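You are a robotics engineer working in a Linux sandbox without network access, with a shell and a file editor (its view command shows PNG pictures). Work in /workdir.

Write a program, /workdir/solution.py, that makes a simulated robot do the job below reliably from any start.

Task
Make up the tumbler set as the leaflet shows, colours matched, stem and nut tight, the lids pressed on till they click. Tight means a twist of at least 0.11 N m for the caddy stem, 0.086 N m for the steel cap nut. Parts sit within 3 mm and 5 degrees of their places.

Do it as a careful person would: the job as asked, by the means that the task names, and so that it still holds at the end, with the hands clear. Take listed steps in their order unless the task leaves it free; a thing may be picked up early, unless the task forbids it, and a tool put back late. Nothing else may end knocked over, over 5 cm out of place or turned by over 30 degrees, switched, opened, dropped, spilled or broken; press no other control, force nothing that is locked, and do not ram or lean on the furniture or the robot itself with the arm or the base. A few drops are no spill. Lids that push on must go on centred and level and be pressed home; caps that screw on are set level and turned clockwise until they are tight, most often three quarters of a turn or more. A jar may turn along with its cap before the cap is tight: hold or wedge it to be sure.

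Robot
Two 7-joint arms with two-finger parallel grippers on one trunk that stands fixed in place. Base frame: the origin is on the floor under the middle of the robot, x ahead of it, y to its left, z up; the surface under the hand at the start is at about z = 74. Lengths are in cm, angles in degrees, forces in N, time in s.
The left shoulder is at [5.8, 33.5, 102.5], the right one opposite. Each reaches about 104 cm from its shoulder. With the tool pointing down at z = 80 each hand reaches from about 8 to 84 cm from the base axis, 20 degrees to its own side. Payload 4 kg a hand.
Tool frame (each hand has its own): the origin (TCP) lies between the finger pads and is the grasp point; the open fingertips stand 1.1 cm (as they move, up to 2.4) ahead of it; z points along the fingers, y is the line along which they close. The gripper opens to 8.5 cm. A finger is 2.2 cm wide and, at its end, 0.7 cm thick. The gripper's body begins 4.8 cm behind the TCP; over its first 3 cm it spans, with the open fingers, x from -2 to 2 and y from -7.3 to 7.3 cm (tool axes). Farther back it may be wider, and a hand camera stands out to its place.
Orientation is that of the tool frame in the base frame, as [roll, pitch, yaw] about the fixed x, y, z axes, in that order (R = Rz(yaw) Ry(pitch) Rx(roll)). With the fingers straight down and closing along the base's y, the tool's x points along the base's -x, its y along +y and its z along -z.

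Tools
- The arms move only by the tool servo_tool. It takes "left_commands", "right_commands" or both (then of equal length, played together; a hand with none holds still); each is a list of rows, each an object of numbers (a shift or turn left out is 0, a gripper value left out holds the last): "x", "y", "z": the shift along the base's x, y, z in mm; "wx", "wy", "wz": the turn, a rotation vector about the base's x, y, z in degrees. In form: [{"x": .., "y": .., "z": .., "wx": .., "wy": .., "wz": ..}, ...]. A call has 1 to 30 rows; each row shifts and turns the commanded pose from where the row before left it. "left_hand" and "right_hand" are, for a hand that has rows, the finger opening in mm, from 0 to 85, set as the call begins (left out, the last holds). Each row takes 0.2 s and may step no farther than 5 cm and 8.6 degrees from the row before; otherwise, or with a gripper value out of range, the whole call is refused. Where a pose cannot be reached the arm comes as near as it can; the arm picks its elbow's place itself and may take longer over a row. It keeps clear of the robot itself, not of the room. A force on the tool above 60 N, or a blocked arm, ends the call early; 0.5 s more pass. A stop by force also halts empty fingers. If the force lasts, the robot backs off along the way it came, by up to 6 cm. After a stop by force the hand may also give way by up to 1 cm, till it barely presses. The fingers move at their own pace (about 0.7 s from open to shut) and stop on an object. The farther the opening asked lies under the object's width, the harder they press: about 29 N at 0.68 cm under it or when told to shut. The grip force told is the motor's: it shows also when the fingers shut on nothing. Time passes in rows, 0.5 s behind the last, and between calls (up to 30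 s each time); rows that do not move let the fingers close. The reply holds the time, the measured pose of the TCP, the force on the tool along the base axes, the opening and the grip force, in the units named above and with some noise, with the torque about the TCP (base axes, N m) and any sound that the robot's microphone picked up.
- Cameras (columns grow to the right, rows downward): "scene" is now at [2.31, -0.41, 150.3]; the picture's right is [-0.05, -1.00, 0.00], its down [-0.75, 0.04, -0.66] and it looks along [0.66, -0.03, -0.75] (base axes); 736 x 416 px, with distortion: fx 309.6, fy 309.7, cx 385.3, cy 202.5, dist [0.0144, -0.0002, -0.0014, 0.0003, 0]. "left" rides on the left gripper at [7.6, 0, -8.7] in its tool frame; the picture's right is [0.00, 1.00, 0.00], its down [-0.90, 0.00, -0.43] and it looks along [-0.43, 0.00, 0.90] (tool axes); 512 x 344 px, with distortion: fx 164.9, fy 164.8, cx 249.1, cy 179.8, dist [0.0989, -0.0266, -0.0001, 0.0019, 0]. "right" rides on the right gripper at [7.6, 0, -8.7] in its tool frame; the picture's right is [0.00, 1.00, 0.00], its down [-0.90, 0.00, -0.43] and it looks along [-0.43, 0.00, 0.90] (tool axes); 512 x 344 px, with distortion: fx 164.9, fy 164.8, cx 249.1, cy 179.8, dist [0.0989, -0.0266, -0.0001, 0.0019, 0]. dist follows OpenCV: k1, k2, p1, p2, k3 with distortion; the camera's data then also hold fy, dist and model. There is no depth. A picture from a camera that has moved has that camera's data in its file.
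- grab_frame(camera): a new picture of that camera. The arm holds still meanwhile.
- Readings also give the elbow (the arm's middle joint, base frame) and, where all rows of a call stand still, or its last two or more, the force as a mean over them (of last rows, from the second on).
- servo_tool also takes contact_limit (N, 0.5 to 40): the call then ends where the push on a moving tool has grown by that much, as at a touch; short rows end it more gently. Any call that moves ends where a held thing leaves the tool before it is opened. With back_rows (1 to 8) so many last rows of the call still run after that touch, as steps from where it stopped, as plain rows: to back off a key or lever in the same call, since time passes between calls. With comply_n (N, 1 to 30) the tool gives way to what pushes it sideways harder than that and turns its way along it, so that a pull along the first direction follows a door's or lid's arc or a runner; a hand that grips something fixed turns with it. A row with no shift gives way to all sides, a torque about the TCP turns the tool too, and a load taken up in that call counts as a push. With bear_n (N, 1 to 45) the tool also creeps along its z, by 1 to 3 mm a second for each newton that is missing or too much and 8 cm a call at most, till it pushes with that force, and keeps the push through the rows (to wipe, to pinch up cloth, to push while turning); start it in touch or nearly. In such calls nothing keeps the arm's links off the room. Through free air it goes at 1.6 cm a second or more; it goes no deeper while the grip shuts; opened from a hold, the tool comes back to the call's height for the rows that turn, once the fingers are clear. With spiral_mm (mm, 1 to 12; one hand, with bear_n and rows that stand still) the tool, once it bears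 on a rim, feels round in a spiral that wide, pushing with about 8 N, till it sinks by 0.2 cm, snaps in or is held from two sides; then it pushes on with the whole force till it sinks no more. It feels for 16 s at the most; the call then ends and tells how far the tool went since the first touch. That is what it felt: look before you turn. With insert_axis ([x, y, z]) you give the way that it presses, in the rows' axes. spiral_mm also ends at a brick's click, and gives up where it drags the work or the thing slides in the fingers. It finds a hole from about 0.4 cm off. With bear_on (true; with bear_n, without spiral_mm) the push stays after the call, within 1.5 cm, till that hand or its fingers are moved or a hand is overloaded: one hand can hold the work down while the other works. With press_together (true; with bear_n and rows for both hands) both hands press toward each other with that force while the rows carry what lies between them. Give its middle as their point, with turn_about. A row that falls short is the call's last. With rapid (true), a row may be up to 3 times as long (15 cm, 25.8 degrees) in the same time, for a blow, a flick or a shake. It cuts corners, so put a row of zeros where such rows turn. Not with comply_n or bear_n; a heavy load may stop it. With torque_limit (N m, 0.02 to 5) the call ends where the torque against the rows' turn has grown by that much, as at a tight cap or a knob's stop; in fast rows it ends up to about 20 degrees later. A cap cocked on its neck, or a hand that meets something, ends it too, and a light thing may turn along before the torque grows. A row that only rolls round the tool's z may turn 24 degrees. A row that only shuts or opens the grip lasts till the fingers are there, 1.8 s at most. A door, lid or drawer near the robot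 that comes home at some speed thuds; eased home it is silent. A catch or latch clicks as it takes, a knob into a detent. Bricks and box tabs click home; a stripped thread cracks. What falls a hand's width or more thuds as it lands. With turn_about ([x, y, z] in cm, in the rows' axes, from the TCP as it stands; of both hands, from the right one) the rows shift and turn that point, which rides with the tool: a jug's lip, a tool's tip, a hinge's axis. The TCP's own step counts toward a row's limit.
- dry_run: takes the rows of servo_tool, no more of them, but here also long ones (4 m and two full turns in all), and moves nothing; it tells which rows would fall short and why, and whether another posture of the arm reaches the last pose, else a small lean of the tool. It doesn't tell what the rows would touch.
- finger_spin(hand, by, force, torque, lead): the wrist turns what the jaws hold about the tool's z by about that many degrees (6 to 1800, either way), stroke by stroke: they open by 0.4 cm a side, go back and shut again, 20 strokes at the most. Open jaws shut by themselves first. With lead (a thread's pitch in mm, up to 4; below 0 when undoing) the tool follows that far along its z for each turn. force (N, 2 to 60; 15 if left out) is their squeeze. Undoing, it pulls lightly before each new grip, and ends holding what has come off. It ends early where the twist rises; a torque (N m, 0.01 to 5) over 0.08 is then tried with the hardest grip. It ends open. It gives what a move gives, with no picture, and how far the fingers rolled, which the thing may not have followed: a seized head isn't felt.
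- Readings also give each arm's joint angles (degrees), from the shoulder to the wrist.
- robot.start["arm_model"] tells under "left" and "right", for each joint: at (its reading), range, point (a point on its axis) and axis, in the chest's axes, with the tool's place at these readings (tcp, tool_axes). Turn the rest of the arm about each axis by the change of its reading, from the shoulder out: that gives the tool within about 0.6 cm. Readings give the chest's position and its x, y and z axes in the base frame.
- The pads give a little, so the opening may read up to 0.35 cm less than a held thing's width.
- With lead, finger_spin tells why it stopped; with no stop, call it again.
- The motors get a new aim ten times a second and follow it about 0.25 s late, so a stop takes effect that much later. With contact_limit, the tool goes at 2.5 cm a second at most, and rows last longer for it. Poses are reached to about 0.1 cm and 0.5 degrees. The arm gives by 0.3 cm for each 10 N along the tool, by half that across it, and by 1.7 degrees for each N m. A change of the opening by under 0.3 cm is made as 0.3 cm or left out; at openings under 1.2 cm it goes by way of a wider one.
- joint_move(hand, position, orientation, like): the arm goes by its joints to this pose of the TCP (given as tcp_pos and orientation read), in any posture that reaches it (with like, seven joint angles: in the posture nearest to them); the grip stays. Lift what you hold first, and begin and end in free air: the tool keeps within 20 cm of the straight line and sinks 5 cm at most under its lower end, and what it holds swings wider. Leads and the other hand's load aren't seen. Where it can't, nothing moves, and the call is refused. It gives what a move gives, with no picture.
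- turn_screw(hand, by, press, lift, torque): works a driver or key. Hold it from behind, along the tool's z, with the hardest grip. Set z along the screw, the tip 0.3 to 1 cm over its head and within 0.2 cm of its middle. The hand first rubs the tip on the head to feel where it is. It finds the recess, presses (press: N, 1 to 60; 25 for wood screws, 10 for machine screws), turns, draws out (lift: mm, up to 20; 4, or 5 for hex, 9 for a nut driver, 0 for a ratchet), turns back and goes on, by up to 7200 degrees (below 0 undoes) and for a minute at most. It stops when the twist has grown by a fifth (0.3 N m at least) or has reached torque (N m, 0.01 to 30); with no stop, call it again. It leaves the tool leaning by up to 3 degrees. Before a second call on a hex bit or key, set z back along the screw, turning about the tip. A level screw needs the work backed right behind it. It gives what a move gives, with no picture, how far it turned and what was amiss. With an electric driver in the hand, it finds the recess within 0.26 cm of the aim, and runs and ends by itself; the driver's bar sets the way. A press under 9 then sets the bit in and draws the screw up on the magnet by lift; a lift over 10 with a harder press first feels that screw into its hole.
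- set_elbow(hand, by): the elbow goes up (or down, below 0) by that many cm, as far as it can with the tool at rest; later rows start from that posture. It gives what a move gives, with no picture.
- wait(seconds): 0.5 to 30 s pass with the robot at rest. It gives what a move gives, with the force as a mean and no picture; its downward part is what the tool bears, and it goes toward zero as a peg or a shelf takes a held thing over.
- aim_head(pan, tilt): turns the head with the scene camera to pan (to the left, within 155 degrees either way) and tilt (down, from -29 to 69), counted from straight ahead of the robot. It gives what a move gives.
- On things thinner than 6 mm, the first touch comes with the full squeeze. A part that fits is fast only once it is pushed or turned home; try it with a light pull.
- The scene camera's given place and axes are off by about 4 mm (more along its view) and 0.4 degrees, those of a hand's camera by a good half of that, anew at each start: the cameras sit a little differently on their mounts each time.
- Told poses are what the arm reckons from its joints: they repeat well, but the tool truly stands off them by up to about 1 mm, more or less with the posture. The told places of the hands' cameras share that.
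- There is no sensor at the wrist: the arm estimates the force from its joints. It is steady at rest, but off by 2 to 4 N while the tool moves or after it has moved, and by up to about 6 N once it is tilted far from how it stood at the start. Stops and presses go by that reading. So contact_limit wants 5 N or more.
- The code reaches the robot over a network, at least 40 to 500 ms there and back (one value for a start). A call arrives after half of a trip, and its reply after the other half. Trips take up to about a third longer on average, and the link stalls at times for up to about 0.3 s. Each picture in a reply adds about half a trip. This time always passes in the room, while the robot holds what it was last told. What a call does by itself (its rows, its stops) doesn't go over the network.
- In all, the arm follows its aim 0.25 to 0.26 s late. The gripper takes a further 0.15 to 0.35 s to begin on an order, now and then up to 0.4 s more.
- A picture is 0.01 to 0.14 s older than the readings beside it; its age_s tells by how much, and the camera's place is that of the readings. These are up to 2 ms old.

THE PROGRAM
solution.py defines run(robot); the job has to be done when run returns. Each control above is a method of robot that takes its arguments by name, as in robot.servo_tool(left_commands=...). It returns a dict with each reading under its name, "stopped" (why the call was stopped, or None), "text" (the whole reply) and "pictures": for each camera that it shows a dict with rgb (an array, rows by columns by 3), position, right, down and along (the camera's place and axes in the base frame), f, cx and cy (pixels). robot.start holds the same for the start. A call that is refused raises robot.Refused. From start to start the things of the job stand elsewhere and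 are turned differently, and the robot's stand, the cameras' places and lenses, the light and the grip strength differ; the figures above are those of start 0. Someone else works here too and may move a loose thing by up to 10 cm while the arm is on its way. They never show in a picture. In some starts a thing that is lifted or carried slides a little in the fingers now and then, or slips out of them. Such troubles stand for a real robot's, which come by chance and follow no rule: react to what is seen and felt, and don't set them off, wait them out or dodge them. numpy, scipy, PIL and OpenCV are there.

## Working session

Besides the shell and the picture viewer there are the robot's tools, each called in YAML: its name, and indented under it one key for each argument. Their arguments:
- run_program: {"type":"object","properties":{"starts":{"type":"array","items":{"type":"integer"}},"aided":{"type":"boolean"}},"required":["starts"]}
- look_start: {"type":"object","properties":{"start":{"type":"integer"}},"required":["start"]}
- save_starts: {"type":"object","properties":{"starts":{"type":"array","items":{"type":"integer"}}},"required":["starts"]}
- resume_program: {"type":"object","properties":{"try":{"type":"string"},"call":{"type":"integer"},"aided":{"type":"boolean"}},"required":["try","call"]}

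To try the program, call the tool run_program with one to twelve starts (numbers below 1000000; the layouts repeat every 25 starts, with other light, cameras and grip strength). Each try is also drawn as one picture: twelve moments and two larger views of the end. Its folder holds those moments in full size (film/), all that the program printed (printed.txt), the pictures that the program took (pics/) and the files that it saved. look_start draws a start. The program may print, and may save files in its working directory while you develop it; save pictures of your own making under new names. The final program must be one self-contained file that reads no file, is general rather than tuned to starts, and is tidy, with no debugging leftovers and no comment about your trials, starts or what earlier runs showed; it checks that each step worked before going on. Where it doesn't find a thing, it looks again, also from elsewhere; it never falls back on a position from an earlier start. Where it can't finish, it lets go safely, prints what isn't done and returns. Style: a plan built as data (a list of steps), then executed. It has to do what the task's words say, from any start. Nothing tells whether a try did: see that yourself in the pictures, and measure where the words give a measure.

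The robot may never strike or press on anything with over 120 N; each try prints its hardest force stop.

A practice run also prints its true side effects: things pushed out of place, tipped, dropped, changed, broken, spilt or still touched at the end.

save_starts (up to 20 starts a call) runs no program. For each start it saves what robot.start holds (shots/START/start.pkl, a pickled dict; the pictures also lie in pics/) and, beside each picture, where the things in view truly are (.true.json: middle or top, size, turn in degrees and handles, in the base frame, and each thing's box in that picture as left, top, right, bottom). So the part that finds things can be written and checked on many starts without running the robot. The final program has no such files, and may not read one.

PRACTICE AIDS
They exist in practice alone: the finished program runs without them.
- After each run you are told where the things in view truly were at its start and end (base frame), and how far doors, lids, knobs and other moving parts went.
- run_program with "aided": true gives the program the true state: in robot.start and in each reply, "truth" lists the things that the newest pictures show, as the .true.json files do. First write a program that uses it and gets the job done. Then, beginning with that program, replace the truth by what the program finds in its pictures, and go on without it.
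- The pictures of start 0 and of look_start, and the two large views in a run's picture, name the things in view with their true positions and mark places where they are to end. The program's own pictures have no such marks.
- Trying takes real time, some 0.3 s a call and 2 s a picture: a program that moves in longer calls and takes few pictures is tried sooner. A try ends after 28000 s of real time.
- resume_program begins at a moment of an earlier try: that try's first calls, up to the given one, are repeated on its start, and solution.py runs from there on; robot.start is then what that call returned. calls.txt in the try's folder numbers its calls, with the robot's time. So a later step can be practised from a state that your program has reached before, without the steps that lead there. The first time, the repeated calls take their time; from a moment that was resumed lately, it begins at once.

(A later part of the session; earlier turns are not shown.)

```bash
cd /workdir; wc -l src/*.py; cat src/10_head.py
```

```text
   354 src/10_head.py
   625 src/20_vision.py
   300 src/30_arm.py
   141 src/40_room.py
   150 src/50_bench.py
   915 src/60_job.py
    54 src/70_plan.py
  2539 total
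"""Make up the tumbler set: stem, grip, nut, boots, tumblers, lids and straws, in the leaflet's order.

Lengths are in cm, angles in degrees, forces in N; places are in the base frame unless said otherwise.
"""
import math
from copy import copy
from dataclasses import dataclass, field, replace
from functools import cache
from itertools import islice, permutations, product

import cv2
import numpy as np
from scipy.ndimage import binary_erosion, binary_fill_holes, gaussian_filter1d
from scipy.sparse.csgraph import dijkstra
from scipy.spatial.transform import Rotation

# ----------------------------------------------------------------------------------------------
# What the kit and the robot measure
# ----------------------------------------------------------------------------------------------

TABLE = 74.0
TABLE_FRONT, LEAFLET_FRONT, TABLE_HALF = 45.0, 83.5, 60.0
TRAY_FLOOR = TABLE + 0.6
TRAY_RIM = TABLE + 1.25
TRAY_HALF = np.array([15.2, 14.2])
CADDY_TOP = TABLE + 2.2
CADDY_HALF = 8.5
WELLS = 4.4 * np.array([[1, 1, 0], [1, -1, 0], [-1, -1, 0], [-1, 1, 0]])
WELL_RADIUS, WELL_DEPTH, RING_RADIUS = 2.55, 1.0, 3.17
STUD_HEIGHT = 1.1
COLOURS = ("purple", "green", "orange", "teal")
UP = np.array([0.0, 0.0, 1.0])


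@dataclass(frozen=True)
class Shape:
    """A round part: its sections (radius, bottom, top) and the circles (radius, height) that show as edges.

    `bore` is the inner radius of a cup that is shallow enough for its floor to show; `lying` is its tilt on its side.
    """
    sections: tuple
    circles: tuple = ()
    bore: float = 0.0
    lying: float = 90.0

    @property
    def radius(self):
        return max(section[0] for section in self.sections)

    @property
    def height(self):
        return self.sections[-1][2]

    @property
    def slender(self):
        return self.height > 8 * self.radius

    def resting(self, place, azimuth, tilt):
        """The pose in which the shape touches down on a place while it is tilted toward an azimuth."""
        rot = turn(UP * azimuth) @ turn([0, tilt, 0])
        axis = rot[:, 2]
        lowest = min(z * axis[2] - radius * flat(axis) for radius, *ends in self.sections for z in ends)
        return Pose(place - lowest * UP - axis * [1, 1, 0] * self.height / 2, rot)


SHAPES = {
    "stem": Shape(((0.88, 0, 15.0), (0.25, 15.0, 17.9)), ((0.88, 0), (0.88, 15.0), (0.22, 17.9))),
    "grip": Shape(((2.2, 0, 1.8),), ((0.33, 0), (2.2, 0.06), (2.19, 1.78), (0.33, 1.78))),
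    "nut": Shape(((0.93, 0, 1.25), (0.8, 1.25, 1.65), (0.35, 1.65, 1.88)), ((0.3, 0), (0.95, 0), (0.81, 1.65))),
    "boot": Shape(((2.5, 0, 2.6),), ((2.5, 0.26), (2.48, 2.57), (2.13, 2.57), (2.12, 0.4)), bore=2.13),
    "tumbler": Shape(((2.1, 0, 9.5),), ((2.1, 0.3), (1.79, 9.47))),
    "lid": Shape(((1.75, 0, 0.7), (2.2, 0.7, 1.7)),
                 ((0.42, 0), (1.72, 0.03), (2.2, 0.83), (2.17, 1.68), (0.42, 1.68))),
    "straw": Shape(((0.4, 0, 11.6), (0.6, 11.6, 14.2)), ((0.4, 0), (0.6, 11.6), (0.6, 14.2), (0.3, 14.2)), lying=89.0),
    "holder": Shape(((1.1, 0, 3.4),), ((1.1, 0), (1.1, 3.4))),
    "pin": Shape(((0.35, 0, 1.1),)),
}
CUPS = ("boot", "tumbler")
SNUG = ("boot", "tumbler", "lid")  # once fitted, these have so little play that they tell where the caddy is

# Hue, saturation and brightness (as a multiple of the table's) after white balance.
TINTS = {
    "purple": ((255, 305), (0.22, 2), (0.2, 9)),
    "green": ((78, 135), (0.22, 2), (0.2, 9)),
    "teal": ((158, 198), (0.24, 2), (0.2, 9)),
    "orange": ((12, 35), (0.56, 2), (0.3, 9)),
    "brown": ((8, 29), (0.28, 0.7), (0.25, 1.45)),
    "wood": ((29, 52), (0.26, 0.8), (0.5, 9)),
}


class Trouble(Exception):
    """A step did not work out; it may be tried again."""


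def turn(vector):
    """The rotation matrix of a rotation vector in degrees."""
    return Rotation.from_rotvec(vector, degrees=True).as_matrix()


def unit(vector):
    return vector / np.maximum(np.linalg.norm(vector, axis=-1, keepdims=True), 1e-9)


def angle_between(first, second):
    return math.degrees(math.acos(min(max(unit(first) @ unit(second), -1), 1)))


def bearing_of(vector):
    return math.degrees(math.atan2(vector[1], vector[0]))


def wrap(angle):
    return (angle + 180.0) % 360.0 - 180.0


def flat(vector):
    """The horizontal length of a vector, or of each of many."""
    return np.linalg.norm(np.asarray(vector)[..., :2], axis=-1)


def ring(count):
    """Horizontal unit vectors spread evenly round a circle."""
    angles = (np.arange(count) + 0.5) * 2 * math.pi / count
    return np.stack([np.cos(angles), np.sin(angles), np.zeros(count)], axis=1)


def grid(*axes):
    return np.stack(np.meshgrid(*axes, indexing="ij"), axis=-1).reshape(-1, len(axes))


def steps(half, step):
    """Evenly spaced values from about -half to half, zero among them."""
    count = int(round(half / step))
    return np.arange(-count, count + 1) * step


def tip_reach(width):
    """How far the fingertips stand ahead of the TCP at an opening."""
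    return 1.1 + 0.94 * (math.sqrt(5.715 ** 2 - (width / 2 - 0.5) ** 2) - 4.31)


def hand_boxes(width):
    """The gripper at an opening, as boxes (lower corner, upper corner) in the tool frame."""
    half, tip = width / 2, tip_reach(width)
    finger = [((-1.1, half, tip - 1.5), (1.1, half + 0.8, tip)),
              ((-1.1, half, tip - 3.8), (1.1, half + 1.2, tip - 1.5)),
              ((-1.8, half - 0.2, tip - 5.2), (1.8, half + 3.2, tip - 3.8)),
              ((-2.0, max(half - 1.6, 0), -7.8), (2.0, min(half + 4.4, 7.3), tip - 5.2))]
    mirrored = [((lo[0], -hi[1], lo[2]), (hi[0], -lo[1], hi[2])) for lo, hi in finger]
    body = [((-2.0, -3.6, -7.8), (2.0, 3.6, -4.8)),
            ((-2.0, -7.3, -10.3), (2.0, 7.3, -6.8)),
            ((-5.9, -2.3, -12.2), (-3.0, 2.3, -8.3)),
            ((-3.8, -2.2, -22.0), (3.8, 2.2, -10.2)),
            ((-2.2, -3.8, -22.0), (2.2, 3.8, -10.2)),
            ((-4.8, -6.0, -36.0), (4.8, 6.0, -21.0)),
            ((3.0, -4.7, -17.5), (8.5, 4.7, -13.5)),
            ((5.7, -2.3, -11.8), (10.4, 2.3, -7.8))]
    return np.array(finger + mirrored + body, float)


def hand_corners(width):
    return hand_boxes(width)[:, grid([0, 1], [0, 1], [0, 1]), [0, 1, 2]].reshape(-1, 3)


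@dataclass
class Pose:
    pos: np.ndarray
    rot: np.ndarray = field(default_factory=lambda: np.eye(3))

    @property
    def axis(self):
        return self.rot[:, 2]

    @property
    def tilt(self):
        return angle_between(self.axis, UP)

    @property
    def yaw(self):
        return bearing_of(self.rot[:, 0])

    def tilt_toward(self, azimuth):
        return math.degrees(math.atan2(self.axis @ turn(UP * azimuth)[:, 0], self.axis[2]))

    def place(self, local):
        return np.asarray(local, float) @ self.rot.T + self.pos

    def local(self, points):
        return (np.asarray(points, float) - self.pos) @ self.rot

    def inverse(self):
        return Pose(-self.pos @ self.rot, self.rot.T)

    def shifted(self, by):
        return Pose(self.pos + by, self.rot)

    def __matmul__(self, other):
        return Pose(self.place(other.pos), self.rot @ other.rot)


@dataclass(eq=False)
class Part:
    """A round part; its pose has the origin in the middle of its foot and z along its axis.

    In a grip, `squash` is the share of its width that is left along its y. It is taken to stand upright unless it has
    been `studied` from several sides. On a thread, it has been `turned` by so many degrees.
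    """
    kind: str
    colour: str
    pose: Pose = None
    last_seen: np.ndarray = None
    squash: float = 1.0
    studied: bool = False
    turned: float = 0.0
    clicked: bool = False

    @property
    def shape(self):
        return SHAPES[self.kind]

    @property
    def name(self):
        return f"{self.colour} {self.kind}" if self.colour in COLOURS else self.kind

    @property
    def middle(self):
        return self.pose.place(UP * self.shape.height / 2)

    @property
    def flipped(self):
        """Its pose, end for end."""
        return self.pose @ Pose(UP * self.shape.height, turn([180, 0, 0]))

    def lose(self):
        self.last_seen, self.pose, self.squash, self.studied = self.middle, None, 1.0, False

    def outline(self, eye):
        """Points on the edges that may show from the eye, and their tangents, in the part's frame."""
        points, tangents = [], []
        for radius, height in self.shape.circles:
            spokes = ring(max(12, int(radius * 24)))
            points.append(spokes * radius + UP * height)
            tangents.append(np.cross(UP, spokes))
        bearing = math.atan2(eye[1], eye[0])
        for radius, bottom, top in self.shape.sections:
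            if flat(eye) > 1.2 * radius and top - bottom > 0.5:
                heights = np.arange(bottom + 0.2, top - 0.1, 0.3)[:, None]
                for side in (-1, 1):
                    angle = bearing + side * math.acos(radius / flat(eye))
                    points.append(radius * np.array([math.cos(angle), math.sin(angle), 0]) + UP * heights)
                    tangents.append(UP + 0 * heights)
        points, tangents = np.concatenate(points), np.concatenate(tangents)
        shown = ~self.blocks(points, eye, -0.07)
        return points[shown] * [1, self.squash, 1], tangents[shown] * [1, self.squash, 1]

    def hulls(self, margin):
        """Sets of points whose convex hulls make up the part."""
        return [self.pose.place(np.concatenate([ring(16) * (radius + margin) + UP * z for z in (bottom, top)]))
                for radius, bottom, top in self.shape.sections]

    def skin(self):
        """Points spread over the part's surface, as if it were solid."""
        points = [ring(max(3, int(radius * 8))) * radius + UP * z for radius, bottom, top in self.shape.sections
                  for z in np.linspace(bottom, top, int((top - bottom) / 0.9) + 2)]
        for radius, *ends in self.shape.sections:
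            points += [np.vstack([ring(int(radius) * 4) * radius * 0.55, 0 * UP]) + UP * z for z in ends]
        return self.pose.place(np.concatenate(points))

    def blocks(self, points, eye, margin):
        """Which of the points (in the part's frame) the part hides from the eye."""
        rays = eye - points
        rise = np.where(abs(rays[:, 2]) < 1e-6, 1e-6, rays[:, 2])
        nearest = -np.sum(points[:, :2] * rays[:, :2], axis=1) / np.maximum(flat(rays) ** 2, 1e-9)
        hidden = np.zeros(len(points), bool)
        for radius, bottom, top in self.shape.sections:
            ends = (np.array([[bottom - margin], [top + margin]]) - points[:, 2]) / rise
            first, last = np.maximum(ends.min(axis=0), 0), np.minimum(ends.max(axis=0), 1)
            closest = points + np.minimum(np.maximum(nearest, first), last)[:, None] * rays
            hidden |= (first < last) & (flat(closest) < radius + margin)
        if self.shape.bore and eye[2] > self.shape.height:
            mouth = points + rays * ((self.shape.height - points[:, 2]) / rise)[:, None]
            hidden &= (flat(points) > self.shape.bore) | (flat(mouth) > self.shape.bore - 0.1) | (points[:, 2] < 0.3)
        return hidden


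@dataclass(eq=False)
class Caddy:
    """The wooden base and the parts that are fitted to it; its pose has the origin in the middle of its top."""
    pose: Pose
    colours: tuple = ()
    parts: list = field(default_factory=list)
    missed: bool = False
    colour = "wood"

    @property
    def bands(self):
        rings = [Band(colour, self.pose.place(well + 2.85 * ring(24)), 0.0) for colour, well in zip(self.colours, WELLS)]
        return rings + [Band("wood", self.pose.place(square_outline([CADDY_HALF] * 2, 0.5)), CADDY_TOP - TABLE)]

    def move_to(self, pose):
        change = pose @ self.pose.inverse()
        for part in self.parts:
            part.pose = change @ part.pose
        self.pose = pose

    def outline(self, eye):
        spokes = ring(48)
        points = [well + RING_RADIUS * spokes for well in WELLS]
        tangents = [np.cross(UP, spokes)] * len(WELLS)
        seats = [(part, self.pose.inverse() @ part.pose) for part in self.parts]
        for part, seat in seats:
            if part.kind in SNUG:
                own_points, own_tangents = part.outline(seat.local(eye))
                points.append(seat.place(own_points))
                tangents.append(own_tangents @ seat.rot.T)
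        points, tangents = np.concatenate(points), np.concatenate(tangents)
        hidden = self.blocks(points, eye, -0.07)
        for part, seat in seats:
            hidden |= part.blocks(seat.local(points), seat.local(eye), -0.07 if part.kind in SNUG else 0.15)
        return points[~hidden], tangents[~hidden]

    def hulls(self, margin):
        sides = np.linspace(-1, 1, 5) * (CADDY_HALF + margin)
        return [self.pose.place(grid(sides, sides, [TABLE - CADDY_TOP, 0]))]

    def skin(self):
        return self.pose.place([UP * STUD_HEIGHT])

    @staticmethod
    def blocks(points, eye, margin):
        """Which of the points (in the caddy's frame) lie under its top as seen from the eye."""
        crossing = points + (eye - points) * (-points[:, 2] / (eye[2] - points[:, 2]))[:, None]
        return (points[:, 2] < margin) & (abs(crossing[:, :2]).max(axis=1) < CADDY_HALF + margin)


@dataclass
class Band:
    """A narrow strip of one colour along some points, with a depth under them: a rim, an edge or a ring."""
    colour: str
    points: np.ndarray
    depth: float

    def hulls(self, margin):
        sides = [-0.3 - margin, 0.3 + margin]
        return self.points[:, None] + grid(sides, sides, [-self.depth, 0])


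def square_outline(half, step):
    """Points along the sides of a rectangle with these half lengths."""
    along_x, along_y = np.arange(-half[0], half[0], step), np.arange(-half[1], half[1], step)
    return np.concatenate([grid(along_x, [-half[1], half[1]], [0]), grid([-half[0], half[0]], along_y, [0])])
```

```bash
cd /workdir; cat src/20_vision.py | head -c 29000
```

```text
# ----------------------------------------------------------------------------------------------
# Pictures
# ----------------------------------------------------------------------------------------------

class View:
    """One picture with its camera. `mount` corrects the told camera pose; `hand` is (tool pose, opening)."""

    def __init__(self, picture, mount=None, hand=None, balance=None):
        self.image = picture["rgb"].astype(np.float32)
        left, _, right = np.linalg.svd(np.array([picture["right"], picture["down"], picture["along"]], float).T)
        self.told = Pose(np.array(picture["position"], float), left @ right)
        self.pose = self.told @ mount if mount else self.told
        self.focal = np.array([picture["f"], picture.get("fy", picture["f"])])
        self.centre = np.array([picture["cx"], picture["cy"]])
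        self.lens = np.array(picture.get("dist", np.zeros(5)), float)
        self.hand = hand
        self.smooth = cv2.GaussianBlur(self.image, (0, 0), 0.7)
        greys = self.read(self.smooth, grid(np.arange(46.0, 84), np.arange(-55.0, 50), [TABLE]))
        greys = greys[(greys.min(axis=1) > 45) & (np.ptp(greys, axis=1) < 0.3 * greys.max(axis=1))]
        if len(greys) < 20:
            greys = np.full((1, 3), 120.0)
        self.balance = np.median(greys / greys.mean(axis=1, keepdims=True), axis=0) if balance is None else balance
        self.hsv = cv2.cvtColor((self.smooth / self.balance / np.median(greys)).astype(np.float32), cv2.COLOR_RGB2HSV)
        soft = cv2.GaussianBlur(self.image, (0, 0), 1.0)
        self.slopes = [cv2.Sobel(soft, cv2.CV_32F, 1 - k, k, scale=0.125) for k in (0, 1)]

    @property
    def eye(self):
        return self.pose.pos

    def project(self, points):
        """The pixels of points; those far outside the lens's field land outside the picture."""
        local = self.pose.local(points)
        plane = local[..., :2] / np.maximum(local[..., 2:], 1e-3)
        x, y = plane[..., 0], plane[..., 1]
        square = np.minimum(x * x + y * y, 3.6)
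        k1, k2, p1, p2, k3 = self.lens
        radial = 1 + square * (k1 + square * (k2 + square * k3))
        tangential = np.stack([2 * p1 * x * y + p2 * (square + 2 * x * x),
                               2 * p2 * x * y + p1 * (square + 2 * y * y)], axis=-1)
        bent = plane * radial[..., None] + np.where(square[..., None] < 3.6, tangential, 0)
        return np.clip(bent * self.focal + self.centre, -1e4, 1e4)

    @staticmethod
    def sample(image, pixels, method=cv2.INTER_LINEAR):
        """The image's values at an array of pixels."""
        listed = np.asarray(pixels, np.float32).reshape(-1, 2)
        padded = np.concatenate([listed, np.zeros((1024 - len(listed) % 1024, 2), np.float32)])
        values = cv2.remap(image, padded.reshape(-1, 1024, 2), None, method)
        return values.reshape(-1, *image.shape[2:])[:len(listed)].reshape(pixels.shape[:-1] + image.shape[2:])

    def read(self, image, points):
        return self.sample(image, self.project(points))

    def tint(self, colour):
        """For each pixel, from 0 to 1, how well it has that colour."""
        share = np.ones(self.hsv.shape[:2], np.float32)
        for channel, ((low, high), ramp) in enumerate(zip(TINTS[colour], (5.0, 0.1, 0.15))):
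            value = self.hsv[..., channel]
            share *= np.clip(np.minimum(value - low, high - value) / ramp + 0.5, 0, 1)
        return share

    def contrasts(self):
        """For each dull pixel, by what share it is lighter, and by how much it is paler, than its surroundings."""
        vivid, bright = (np.clip(100 * self.hsv[..., channel], 0, 255).astype(np.uint8) for channel in (1, 2))
        usual_vivid, usual_bright = (cv2.medianBlur(layer, 31).astype(np.float32) for layer in (vivid, bright))
        return (vivid < 45) * (bright - usual_bright) / (usual_bright + 10), (vivid < 45) * (usual_vivid - vivid) / 100

    def highlights(self):
        """For each pixel, from 0 to 1, how white it shines."""
        return np.clip(self.contrasts()[0] / 0.2 - 0.6, 0, 1) * (self.hsv[..., 1] < 0.3)

    def steel(self):
        """Likewise for steel, which mirrors what is round it: it stands out in any way, mostly near a highlight."""
        lighter, paler = self.contrasts()
        near_highlight = cv2.dilate(self.highlights(), np.ones((9, 9)))
        return np.clip(np.maximum(abs(lighter), paler) / 0.12 - 1, 0, 1) * (0.6 + 0.4 * near_highlight)

    def shows(self, points, others=(), margin=0.15):
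        """Which of the points lie in the picture, hidden neither by the gripper nor by the other things."""
        listed = points.reshape(-1, 3)
        pixels = self.project(listed)
        shown = np.all((pixels > 3) & (pixels < np.array(self.image.shape[1::-1]) - 4), axis=1)
        if self.hand:
            tool, width = self.hand
            eye = tool.local(self.eye)
            rays = tool.local(listed) - eye
            rays = np.where(abs(rays) < 1e-6, 1e-6, rays)
            for low, high in hand_boxes(width)[:-3]:
                first, second = (low - 0.08 - eye) / rays, (high + 0.08 - eye) / rays
                enter, leave = np.minimum(first, second).max(axis=1), np.maximum(first, second).min(axis=1)
                shown &= ~((enter < leave) & (enter < 1.05) & (leave > 0))
        for other in others:
            shown &= ~other.blocks(other.pose.local(listed), other.pose.local(self.eye), margin)
        return shown.reshape(points.shape[:-1])

    def unexplained(self, others, margin=0.3):
        """For each pixel, 1 where it shows neither the gripper nor one of the other things."""
        hulls = [hull for other in others for hull in other.hulls(margin)]
        if self.hand:
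            tool, width = self.hand
            hulls += [tool.place(grid(*np.linspace(low - 0.1, high + 0.1, 4).T))
                      for low, high in hand_boxes(width)[:-5]]
        mask = np.ones(self.image.shape[:2], np.float32)
        for hull in hulls:
            hull = hull[self.pose.local(hull)[:, 2] > 1.0]
            if len(hull) > 2:
                cv2.fillConvexPoly(mask, cv2.convexHull(np.rint(self.project(hull)).astype(np.int32)), 0.0)
        return mask

    def on_table(self):
        """For each pixel, 1 where it looks at the table in front of the leaflet."""
        along = steps(TABLE_HALF + 10, 2)
        border = np.concatenate([grid([TABLE_FRONT + 0.5], along, [TABLE]), grid([LEAFLET_FRONT], along[::-1], [TABLE])])
        return cv2.fillPoly(np.zeros(self.image.shape[:2], np.float32), [self.project(border).astype(np.int32)], 1.0)

    def without(self, others):
        """The view, blind to the edges within the other things."""
        view = copy(self)
        view.slopes = [slope * self.unexplained(others)[..., None] for slope in self.slopes]
        return view

    def edges(self, thing, pose, others):
        """The visible outline of a thing: points in its own frame, their pixels and the normals there."""
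        points, tangents = thing.outline(pose.local(self.eye))
        shown = self.shows(pose.place(points), others)
        points, tangents = points[shown], tangents[shown]
        pixels = self.project(pose.place(points))
        along = unit(self.project(pose.place(points + 0.01 * tangents)) - pixels)
        return points, pixels, along[:, ::-1] * [1, -1]

    def edge_strength(self, pixels, normals):
        """From 0 to 1, how strong an edge runs through each pixel, across its normal."""
        across = sum(self.sample(slope, pixels) * normals[..., k:k + 1] for k, slope in enumerate(self.slopes))
        strength = np.linalg.norm(across, axis=-1)
        return strength / (strength + 14.0)

    def trace(self, pixels, normals, reach):
        """The strongest edge within reach of each pixel along its normal: where it is, and a weight for it."""
        offsets = steps(reach + 1.5, 0.25)
        profiles = self.sample(self.image, pixels[:, None] + offsets[:, None] * normals[:, None], cv2.INTER_CUBIC)
        slope = 4 * np.linalg.norm(gaussian_filter1d(profiles, 2.4, axis=1, order=1, mode="nearest"), axis=2)
        before, middle, after = slope[:, :-2], slope[:, 1:-1], slope[:, 2:]
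        offsets = offsets[1:-1]
        peaks = (middle > before) & (middle >= after) & (abs(offsets) <= reach)
        merit = peaks * middle * np.exp(-0.5 * (offsets / reach) ** 2)
        best = (np.arange(len(pixels)), merit.argmax(axis=1))
        bend = np.minimum(before[best] - 2 * middle[best] + after[best], -1e-6)
        found = offsets[best[1]] + np.clip(0.125 * (before[best] - after[best]) / bend, -0.25, 0.25)
        return pixels + found[:, None] * normals, np.clip((middle[best] - 5) / 20, 0, 1) * peaks[best]


# ----------------------------------------------------------------------------------------------
# Measuring things by their edges
# ----------------------------------------------------------------------------------------------

@dataclass
class Freedom:
    """How a pose may change: about a pivot in the thing, by shifts and turns along `axes`, with these spreads."""
    spread: tuple
    axes: np.ndarray = field(default_factory=lambda: np.eye(3))
    pivot: np.ndarray = field(default_factory=lambda: np.zeros(3))

    def apply(self, pose, change):
        rot = turn(self.axes @ change[3:]) @ pose.rot
        return Pose(pose.place(self.pivot) + self.axes @ change[:3] - rot @ self.pivot, rot)


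STANDING = Freedom((2, 2, 0.001, 0.001, 0.001, 0.001))
LYING_FLAT = Freedom((2, 2, 0.001, 0.001, 0.001, 10))


@dataclass
class Fit:
    """A measured pose, with the share of the visible outline that lies on edges and how many points that has."""
    pose: Pose
    support: float
    points: int

    @property
    def good(self):
        return self.support > 0.45 and self.points >= 20


def best_match(views, thing, pose, changes, freedom=STANDING, others=()):
    """Of the given changes to a pose, the pose whose outline lies best on edges, and how well."""
    turns = Rotation.from_rotvec(changes[:, 3:] @ freedom.axes.T, degrees=True).as_matrix()
    total, count = np.zeros(len(changes)), 0
    for view in views:
        points, _, normals = view.edges(thing, pose, others)
        arms = (points - freedom.pivot) @ pose.rot.T
        moved = arms @ turns.transpose(0, 2, 1) + (pose.place(freedom.pivot) + changes[:, :3] @ freedom.axes.T)[:, None]
        total += view.edge_strength(view.project(moved), normals).sum(axis=1)
        count += len(points)
    return freedom.apply(pose, changes[total.argmax()]), total.max() / max(count, 1)


def solve(misfit, weights, values, spread, rounds=4):
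    """Robust least squares of misfits in pixels, with values that are expected near zero."""
    for _ in range(rounds):
        now = misfit(values)
        slopes = np.stack([(misfit(values + 1e-3 * step) - now) / 1e-3 for step in np.eye(len(values))], axis=1)
        trust = weights / (1 + (now / 0.5) ** 2)
        values = values - np.linalg.solve(slopes.T @ (slopes * trust[:, None]) + np.diag(spread ** -2.0),
                                          slopes.T @ (now * trust) + values / spread ** 2)
    return values


class Tracing:
    """The edges that were found near a thing's outline in each of some views, at a pose for each."""

    def __init__(self, views, poses, thing, others, reach):
        self.views, self.outlines, weights = views, [], []
        for view, pose in zip(views, poses):
            points, pixels, normals = view.edges(thing, pose, others)
            found, weight = view.trace(pixels, normals, reach)
            self.outlines.append((points, found, normals))
            weights.append(weight)
        self.weights = np.concatenate(weights)

    def misfit(self, pose):
        return np.concatenate([np.sum((view.project(pose.place(points)) - found) * normals, axis=1)
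                               for view, (points, found, normals) in zip(self.views, self.outlines)])

    def fit(self, pose):
        on_edges = (abs(self.misfit(pose)) < 0.8) & (self.weights > 0.1)
        return Fit(pose, float(on_edges.sum() / max(len(on_edges), 1)), len(on_edges))


def measure(views, thing, start, freedom=STANDING, others=(), search=0.0):
    """Fit a thing's outline to the edges in the views, starting within `search` of a pose."""
    if search:
        near = steps(search, max(0.08, search / 12))
        start = best_match(views, thing, start, grid(near, near, [0], [0], [0], [0]), STANDING, others)[0]
    values = np.zeros(6)
    for reach in (2.5, 1.5, 1.25):
        tracing = Tracing(views, [freedom.apply(start, values)] * len(views), thing, others, reach)
        values = solve(lambda trial: tracing.misfit(freedom.apply(start, trial)), tracing.weights, values,
                       np.array(freedom.spread, float))
    return tracing.fit(freedom.apply(start, values))


def measure_mount(views, caddy):
    """Fit the caddy's pose together with the mount of the camera that took the views, which they take on."""
    def pose_for(values):
        for view in views:
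            view.pose = view.told @ Pose(values[6:9], turn(values[9:]))
        return LYING_FLAT.apply(caddy.pose, values[:6])

    def pose_in(view):
        pose = caddy.pose
        for shift, step, lift, swing in ((2.4, 0.2, steps(1.2, 0.3), [0]), (0.4, 0.1, steps(0.4, 0.2), steps(3, 1))):
            near = steps(shift, step)
            pose = best_match([view], caddy, pose, grid(near, near, lift, [0], [0], swing))[0]
        return measure([view], caddy, pose, Freedom((2, 2, 0.5, 0.5, 0.5, 10))).pose

    poses = [pose_in(view) for view in views]
    values, spread = np.zeros(12), np.array((2, 2, 0.05, 0.05, 0.05, 10) + (0.3, 0.3, 0.5) + (0.4,) * 3)
    for _ in range(3):
        tracing = Tracing(views, poses, caddy, (), 1.5)
        values = solve(lambda trial: tracing.misfit(pose_for(trial)), tracing.weights, values, spread, 8)
        poses = [pose_for(values)] * len(views)
    return tracing.fit(poses[0])


# ----------------------------------------------------------------------------------------------
# Finding things by their colour and size
# ----------------------------------------------------------------------------------------------

WORK_AREA = (np.arange(44.0, 88.0, 0.4), np.arange(-70.0, 62.0, 0.4))


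def from_above(view, layer, height):
    """A map of the work area at a height, read from a layer of the picture."""
    return view.read(layer.astype(np.float32), grid(*WORK_AREA, [height])).reshape(len(WORK_AREA[0]), -1)


def find_square(chart, inside, outside, height, yaws):
    """The level pose at which the chart is high at the inside points and low at the outside points, and its score."""
    size = int(np.linalg.norm(outside, axis=1).max() / 0.4) + 2
    best = (None, 0.0)
    for yaw in yaws:
        kernel = np.zeros((2 * size + 1, 2 * size + 1), np.float32)
        for points, sign in ((inside, 1.0), (outside, -1.0)):
            cells = np.rint((points @ turn(UP * yaw).T)[:, :2] / 0.4).astype(int) + size
            np.add.at(kernel, tuple(cells.T), sign / len(points))
        score = cv2.filter2D(chart, -1, kernel, borderType=cv2.BORDER_CONSTANT)
        row, column = np.unravel_index(score.argmax(), score.shape)
        if score.max() > best[1]:
            best = (Pose(np.array([WORK_AREA[0][row], WORK_AREA[1][column], height]), turn(UP * yaw)), score.max())
    return best


def find_caddy(view):
    """The caddy, or None."""
    wood = from_above(view, np.maximum(view.tint("wood"), view.tint("orange")), CADDY_TOP)
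    pose, score = find_square(wood, square_outline([8.0, 8.0], 0.2), square_outline([10.0, 9.4], 0.2), CADDY_TOP,
                              steps(44, 2))
    if score < 0.4:
        return None
    caddy = Caddy(pose)
    near = steps(1.4, 0.2)
    pose = best_match([view], caddy, pose, grid(near, near, [0], [0], [0], steps(4, 2)))[0]
    caddy.pose = measure([view], caddy, pose, LYING_FLAT).pose
    return caddy


def ring_colours(view, caddy):
    """The colour of each well's ring: the four colours dealt out so that they suit the picture best."""
    shades = np.array([np.median(view.read(view.image, caddy.pose.place(well + 2.92 * ring(36))), axis=0)
                       for well in WELLS]) / view.balance
    shades = np.log(shades / shades.mean(axis=1, keepdims=True))
    looks = {"purple": (0.2, -0.8, 0.6), "green": (-0.1, 0.7, -0.6), "orange": (0.7, 0.0, -0.7),
             "teal": (-0.8, 0.3, 0.5)}
    return max(permutations(COLOURS), key=lambda order: np.sum(shades * [looks[colour] for colour in order]))


def find_tray(view, caddy, outward):
    """The pose of the tray to the left (1) or right (-1) of the caddy, known by its thin wooden rim, or None."""
    red, _, blue = (view.smooth / view.balance).transpose(2, 0, 1)
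    warmth = from_above(view, (red - blue) / (red + blue + 20), TRAY_RIM)
    lines = np.clip(cv2.morphologyEx(warmth, cv2.MORPH_TOPHAT, np.ones((5, 5))) / 0.1, 0, 1)
    lines *= from_above(view, view.unexplained([caddy]), TRAY_RIM) * (outward * (WORK_AREA[1] - caddy.pose.pos[1]) > 0)
    outside = np.concatenate([square_outline(TRAY_HALF + gap, 0.2) for gap in (-1.4, 1.4)])
    pose, score = find_square(lines.astype(np.float32), square_outline(TRAY_HALF, 0.2), outside, TRAY_RIM, steps(20, 1))
    return pose if score > 0.25 else None


def floor_at(places, trays):
    """The height of the tray or table under each place."""
    heights = np.full(len(places), TABLE)
    for tray in trays:
        heights[np.all(abs(tray.local(places)[:, :2]) < TRAY_HALF, axis=1)] = TRAY_FLOOR
    return heights


def probes(kind):
    """Points (away from the camera, sideways, up) of a standing part: in its colour, beside it, and in its hole."""
    radius, bottom, top = max(SHAPES[kind].sections)
    tall = top - bottom > 3
    heights = np.linspace(bottom + 0.3, top - (2.6 if kind == "tumbler" else 0.3), 8 if tall else 2)
    arc = ring(16)
    near, far = arc[arc[:, 0] < 0], arc[arc[:, 0] > 0]
    inside = [near[1:-1] * (radius - 0.3) + UP * height for height in heights]
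    beside = [grid([0], [-radius - 0.5, radius + 0.5], heights), near * (radius + 0.5) + UP * bottom]
    hole = np.zeros((0, 3))
    if kind == "tumbler":
        hole = arc * 1.2 + UP * top
    else:
        inside.append(arc * (radius - 0.3) + UP * top)
        beside.append(far * (radius + 0.5) + UP * top)
    if kind in ("lid", "grip"):
        hole = arc[::4] * 0.12 + UP * (top - 0.1)
    if kind == "boot":
        inside.append(arc * 0.4 + UP * top)
    return np.concatenate(inside), np.concatenate(beside), hole


def glint(view, feet, free):
    """For each foot place, how much it looks like bare steel: a grey highlight, darker all round; NaN if hidden."""
    top = feet + UP * SHAPES["nut"].sections[0][2]
    layers = np.dstack([view.hsv[..., 2], view.hsv[..., 1], free])
    middle, around = view.read(layers, top), view.read(layers, top[:, None] + 0.85 * ring(10))
    contrast = (middle[:, 0] - around[..., 0].max(axis=1)) / np.maximum(middle[:, 0], 0.3)
    grey = np.clip((0.42 - np.maximum(middle[:, 1], np.median(around[..., 1], axis=1))) / 0.12, 0, 1)
    shown = (middle[:, 2] > 0.9) & (around[..., 2].mean(axis=1) > 0.75)
    return np.where(shown, np.clip(contrast / 0.25, 0, 1.5) * grey, np.nan)


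def likeness(view, part, feet, free):
    """For each foot place, how much the free pixels look like the part standing there; NaN where it is hidden."""
    if part.kind == "nut":
        return glint(view, feet, free)
    away = unit((feet - view.eye) * [1, 1, 0])
    frames = np.stack([away, np.cross(UP, away), UP + 0 * away], axis=1)
    layers = np.dstack([view.tint(part.colour) * free, view.hsv[..., 2] * free, free])

    def means(points):
        tint, bright, share = view.read(layers, feet[:, None] + points @ frames).mean(axis=1).T
        return tint / np.maximum(share, 0.01), bright / np.maximum(share, 0.01), share

    inside, beside, hole = probes(part.kind)
    filled, bright, share = means(inside)
    score = filled - 0.7 * means(beside)[0]
    if part.kind == "tumbler":
        _, in_mouth, mouth_share = means(hole)
        score = np.minimum(score / 0.85, 1) * (0.4 + 0.6 * np.clip((0.7 - in_mouth) / 0.4, 0, 1))
        share = np.minimum(2 * share, mouth_share)
    elif hole.size:
        score *= 0.8 + 0.2 * np.clip(2.5 * (1 - means(hole)[1] / np.maximum(bright, 0.01)), 0, 1)
    return np.where(share > 0.4, score * np.minimum(0.7 + 0.4 * share, 1), np.nan)


def spot(view, part, trays, others, around=None, within=1.2):
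    """The pose where the standing part shows best, anywhere or around a place, and its score (NaN if hidden)."""
    free = view.unexplained(others)
    if around is None:
        feet = grid(*WORK_AREA, [TABLE])
    else:
        near = steps(within, 0.2 if within < 3 else 0.3)
        feet = grid(near, near, [0]) + around
    feet[:, 2] = floor_at(feet, trays)
    if len(feet) > 1000 and part.colour in TINTS:
        tint = cv2.blur(view.tint(part.colour) * free, (5, 5))
        _, bottom, top = max(part.shape.sections)
        feet = feet[np.mean([view.read(tint, feet + UP * z) for z in np.linspace(bottom, top, 5)], axis=0) > 0.15]
    elif len(feet) <= 1000 and np.mean(np.isnan(likeness(view, part, feet[::7], free))) > 0.3:
        return None, math.nan
    scores = likeness(view, part, feet, free) if len(feet) else np.array([np.nan])
    if np.all(np.isnan(scores)):
        return None, math.nan
    return Pose(feet[np.nanargmax(scores)]), float(np.nanmax(scores))


def spot_all(view, parts, trays, others):
    """Find standing parts anywhere in a view, the clearest first; sets their poses and returns those found."""
    found = []
    for needed in (0.85, 0.72, 0.55):
        for part in parts:
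            if part not in found:
                pose, score = spot(view, part, trays, list(others) + found)
                if score > needed:
                    part.pose = pose
                    found.append(part)
    return found


# ----------------------------------------------------------------------------------------------
# Finding things that lie in any way
# ----------------------------------------------------------------------------------------------

def colour_chart(view, part, others):
    """For each pixel, how well it has the part's colour, unless one of the other things accounts for that."""
    tint = view.steel() if part.colour == "steel" else view.tint(part.colour)
    if part.colour not in COLOURS:
        tint = tint * view.on_table()
    others = [other for other in others
              if other.colour == part.colour or not (part.colour in COLOURS or isinstance(other, Caddy))]
    chart = cv2.morphologyEx(tint * view.unexplained(others), cv2.MORPH_CLOSE, np.ones((5, 5)))
    return np.maximum(chart, binary_erosion(binary_fill_holes(chart > 0.5)))


def frames_along(axes):
    """For each unit vector, a rotation matrix that has it as its z."""
    across = unit(np.cross([0.36, 0.48, 0.8], axes))
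    return np.stack([np.cross(across, axes), across, axes], axis=-1)


def coloured_faces(part):
    """The height of the middle of a part's coloured body; points on that, from there, and their areas as normals."""
    radius, bottom, top = max(part.shape.sections, key=lambda section: section[0] * (section[2] - section[1]))
    if part.kind == "tumbler":
        bottom, top = bottom + 0.3, top - 0.6
    half, levels = (top - bottom) / 2, math.ceil(2 * math.sqrt((top - bottom) / radius))
    spokes = ring(20)
    points = [spokes * radius + UP * half * level for level in (2 * np.arange(levels) + 1) / levels - 1]
    areas = [spokes * radius * 2 * half / levels] * levels
    for end, share in () if part.kind == "tumbler" else grid([-1, 1], [0.41, 0.71, 0.91]):
        points.append(spokes * radius * share + UP * end * half)
        areas.append(0 * spokes + UP * end * radius ** 2 / 6)
    return bottom + half, np.concatenate(points), np.concatenate(areas)


def poses_by_colour(views, part, others, around):
    """A few unlike poses near a place in which the part covers most of its colour and least else, each either way up.

    Random poses are bred from the best so far of each slant.
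    """
    random, reach = np.random.default_rng(0), max(part.shape.radius, part.shape.height / 2)
    height, points, areas = coloured_faces(part)
    slants = unit(np.concatenate([[UP], ring(6) + UP * 1.7, ring(10) + UP * 0.6, ring(12)[:6]]))
    votes = []
    for view in views:
        against = (1 - colour_chart(view, part, [])) * (0.3 + 0.7 * view.unexplained(others))
        votes.append(cv2.GaussianBlur(colour_chart(view, part, others) - against, (0, 0), 1.5))

    def depth(axes):
        return min(height, part.shape.height - height) * abs(axes[:, 2]) + min(part.shape.sections)[0] * flat(axes)

    def cover(middles, axes):
        frames, total = frames_along(axes).transpose(0, 2, 1), 0.0
        placed, facing = middles[:, None] + points @ frames, areas @ frames
        for view, vote in zip(views, votes):
            rays = view.eye - placed
            shown = np.maximum(np.sum(facing * rays, axis=2), 0) / np.linalg.norm(rays, axis=2) ** 3
            total += np.sum(shown * view.read(vote, placed), axis=1)
        return total

    axes = unit(random.normal(size=(6000, 3)) * np.array([[1, 1, 1], [1, 1, 0], [0.1, 0.1, 1]])[np.arange(6000) % 3])
    middles = around + random.normal(0, 1, axes.shape) * [1 + reach / 2, 1 + reach / 2, 0.7] + UP * depth(axes)[:, None]
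    for scatter in (1.0, 0.7, 0.5, 0.35, 0.25, 0.18, 0.12, 0.08, 0.0):
        middles[:, 2] = np.clip(middles[:, 2], TABLE - 0.3 + depth(axes), around[2] + 3 + depth(axes))
        order = np.argsort(-cover(middles, axes))
        firsts = np.sort(np.unique(abs(axes[order] @ slants.T).argmax(axis=1), return_index=True)[1])
        best = np.repeat(order[np.r_[firsts[:12], :6]], 80) if scatter else order[firsts[:3]]
        middles = middles[best] + random.normal(0, scatter, (len(best), 3))
        axes = unit(axes[best] + random.normal(0, 0.8 * scatter / reach, (len(best), 3)))
    return [Pose(middle - height * axis, frames_along(axis))
            for middle, along in zip(middles, axes) for axis in (along, -along)]


def poses_by_edges(views, part, place):
    """The few poses in which a slender part that lies level across a place has its outline best on edges, either way round."""
    slides, found = grid([0], steps(CADDY_HALF, 0.2), steps(6, 2), [0], [0], [0]), []
    for azimuth in range(0, 180, 2):
        pose = part.shape.resting(place, azimuth, 90)
        found.append(best_match(views, part, pose, slides, replace(STANDING, axes=pose.rot)))
    parts = [replace(part, pose=pose) for pose, _ in sorted(found, key=lambda entry: -entry[1])[:4]]
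    return [pose for lying in parts for pose in (lying.pose, lying.flipped)]


def measure_anyhow(views, part, poses, others):
    """The best fit of a part's outline from any of some rough poses."""
    random, pivot = np.random.default_rng(0), UP * part.shape.height / 2
    swing, fits = 25 / max(pivot[2], part.shape.radius), []
    for pose in poses:
        if pivot[2] > 4 * part.shape.radius:
            slides = grid(steps(0.3, 0.1), steps(0.3, 0.1), steps(pivot[2] * flat(pose.axis), 0.2), [0], [0], [0])
            pose = best_match(views, part, pose, slides, replace(STANDING, axes=pose.rot), others)[0]
        for scale in (1.0, 0.4):
            freedom = Freedom((0.5, 0.5, 0.5, swing, swing, 0.001), pose.rot, pivot)
            changes = random.normal(size=(1500, 6)) * freedom.spread * scale / 2
            pose = best_match(views, part, pose, changes, freedom, others)[0]
        fits.append(measure(views, part, pose, freedom, others))
        LOG("   any", fits[-1].pose.place(pivot), fits[-1].pose.axis, round(fits[-1].support, 2), fits[-1].points)
    return max(fits, key=lambda fit: fit.points * (fit.support - 0.45))


def at_rest(views, part, fit, floor, others):
    """The fit of a part that rests squarely on a level surface, if that suits the views as well as a free fit; else that."""
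    pivot = UP * part.shape.height / 2
    middle, fits = fit.pose.place(pivot), [replace(fit, support=fit.support - 0.08)]
    lying = [(swing, part.shape.lying) for swing in range(0, 360, 180 if part.shape.slender else 30)]
    for swing, tilt in [(0, 0), (0, 180)] + lying:
        pose = part.shape.resting(np.r_[middle[:2], floor], bearing_of(fit.pose.axis) + swing, tilt)
        if abs(pose.place(pivot) - middle)[2] < 0.7:
            fits.append(measure(views, part, pose, replace(LYING_FLAT, pivot=pivot), others, search=0.3))
    best = max(fits, key=lambda each: each.support * min(each.points / max(fit.points, 1) + 0.1, 1))
    return fit if best is fits[0] else best


def hole_shows(views, pose, shifts, others):
    """For each shift of a nut's pose, the evidence that its hole is there: a black spot in the middle of its foot."""
    points,
```

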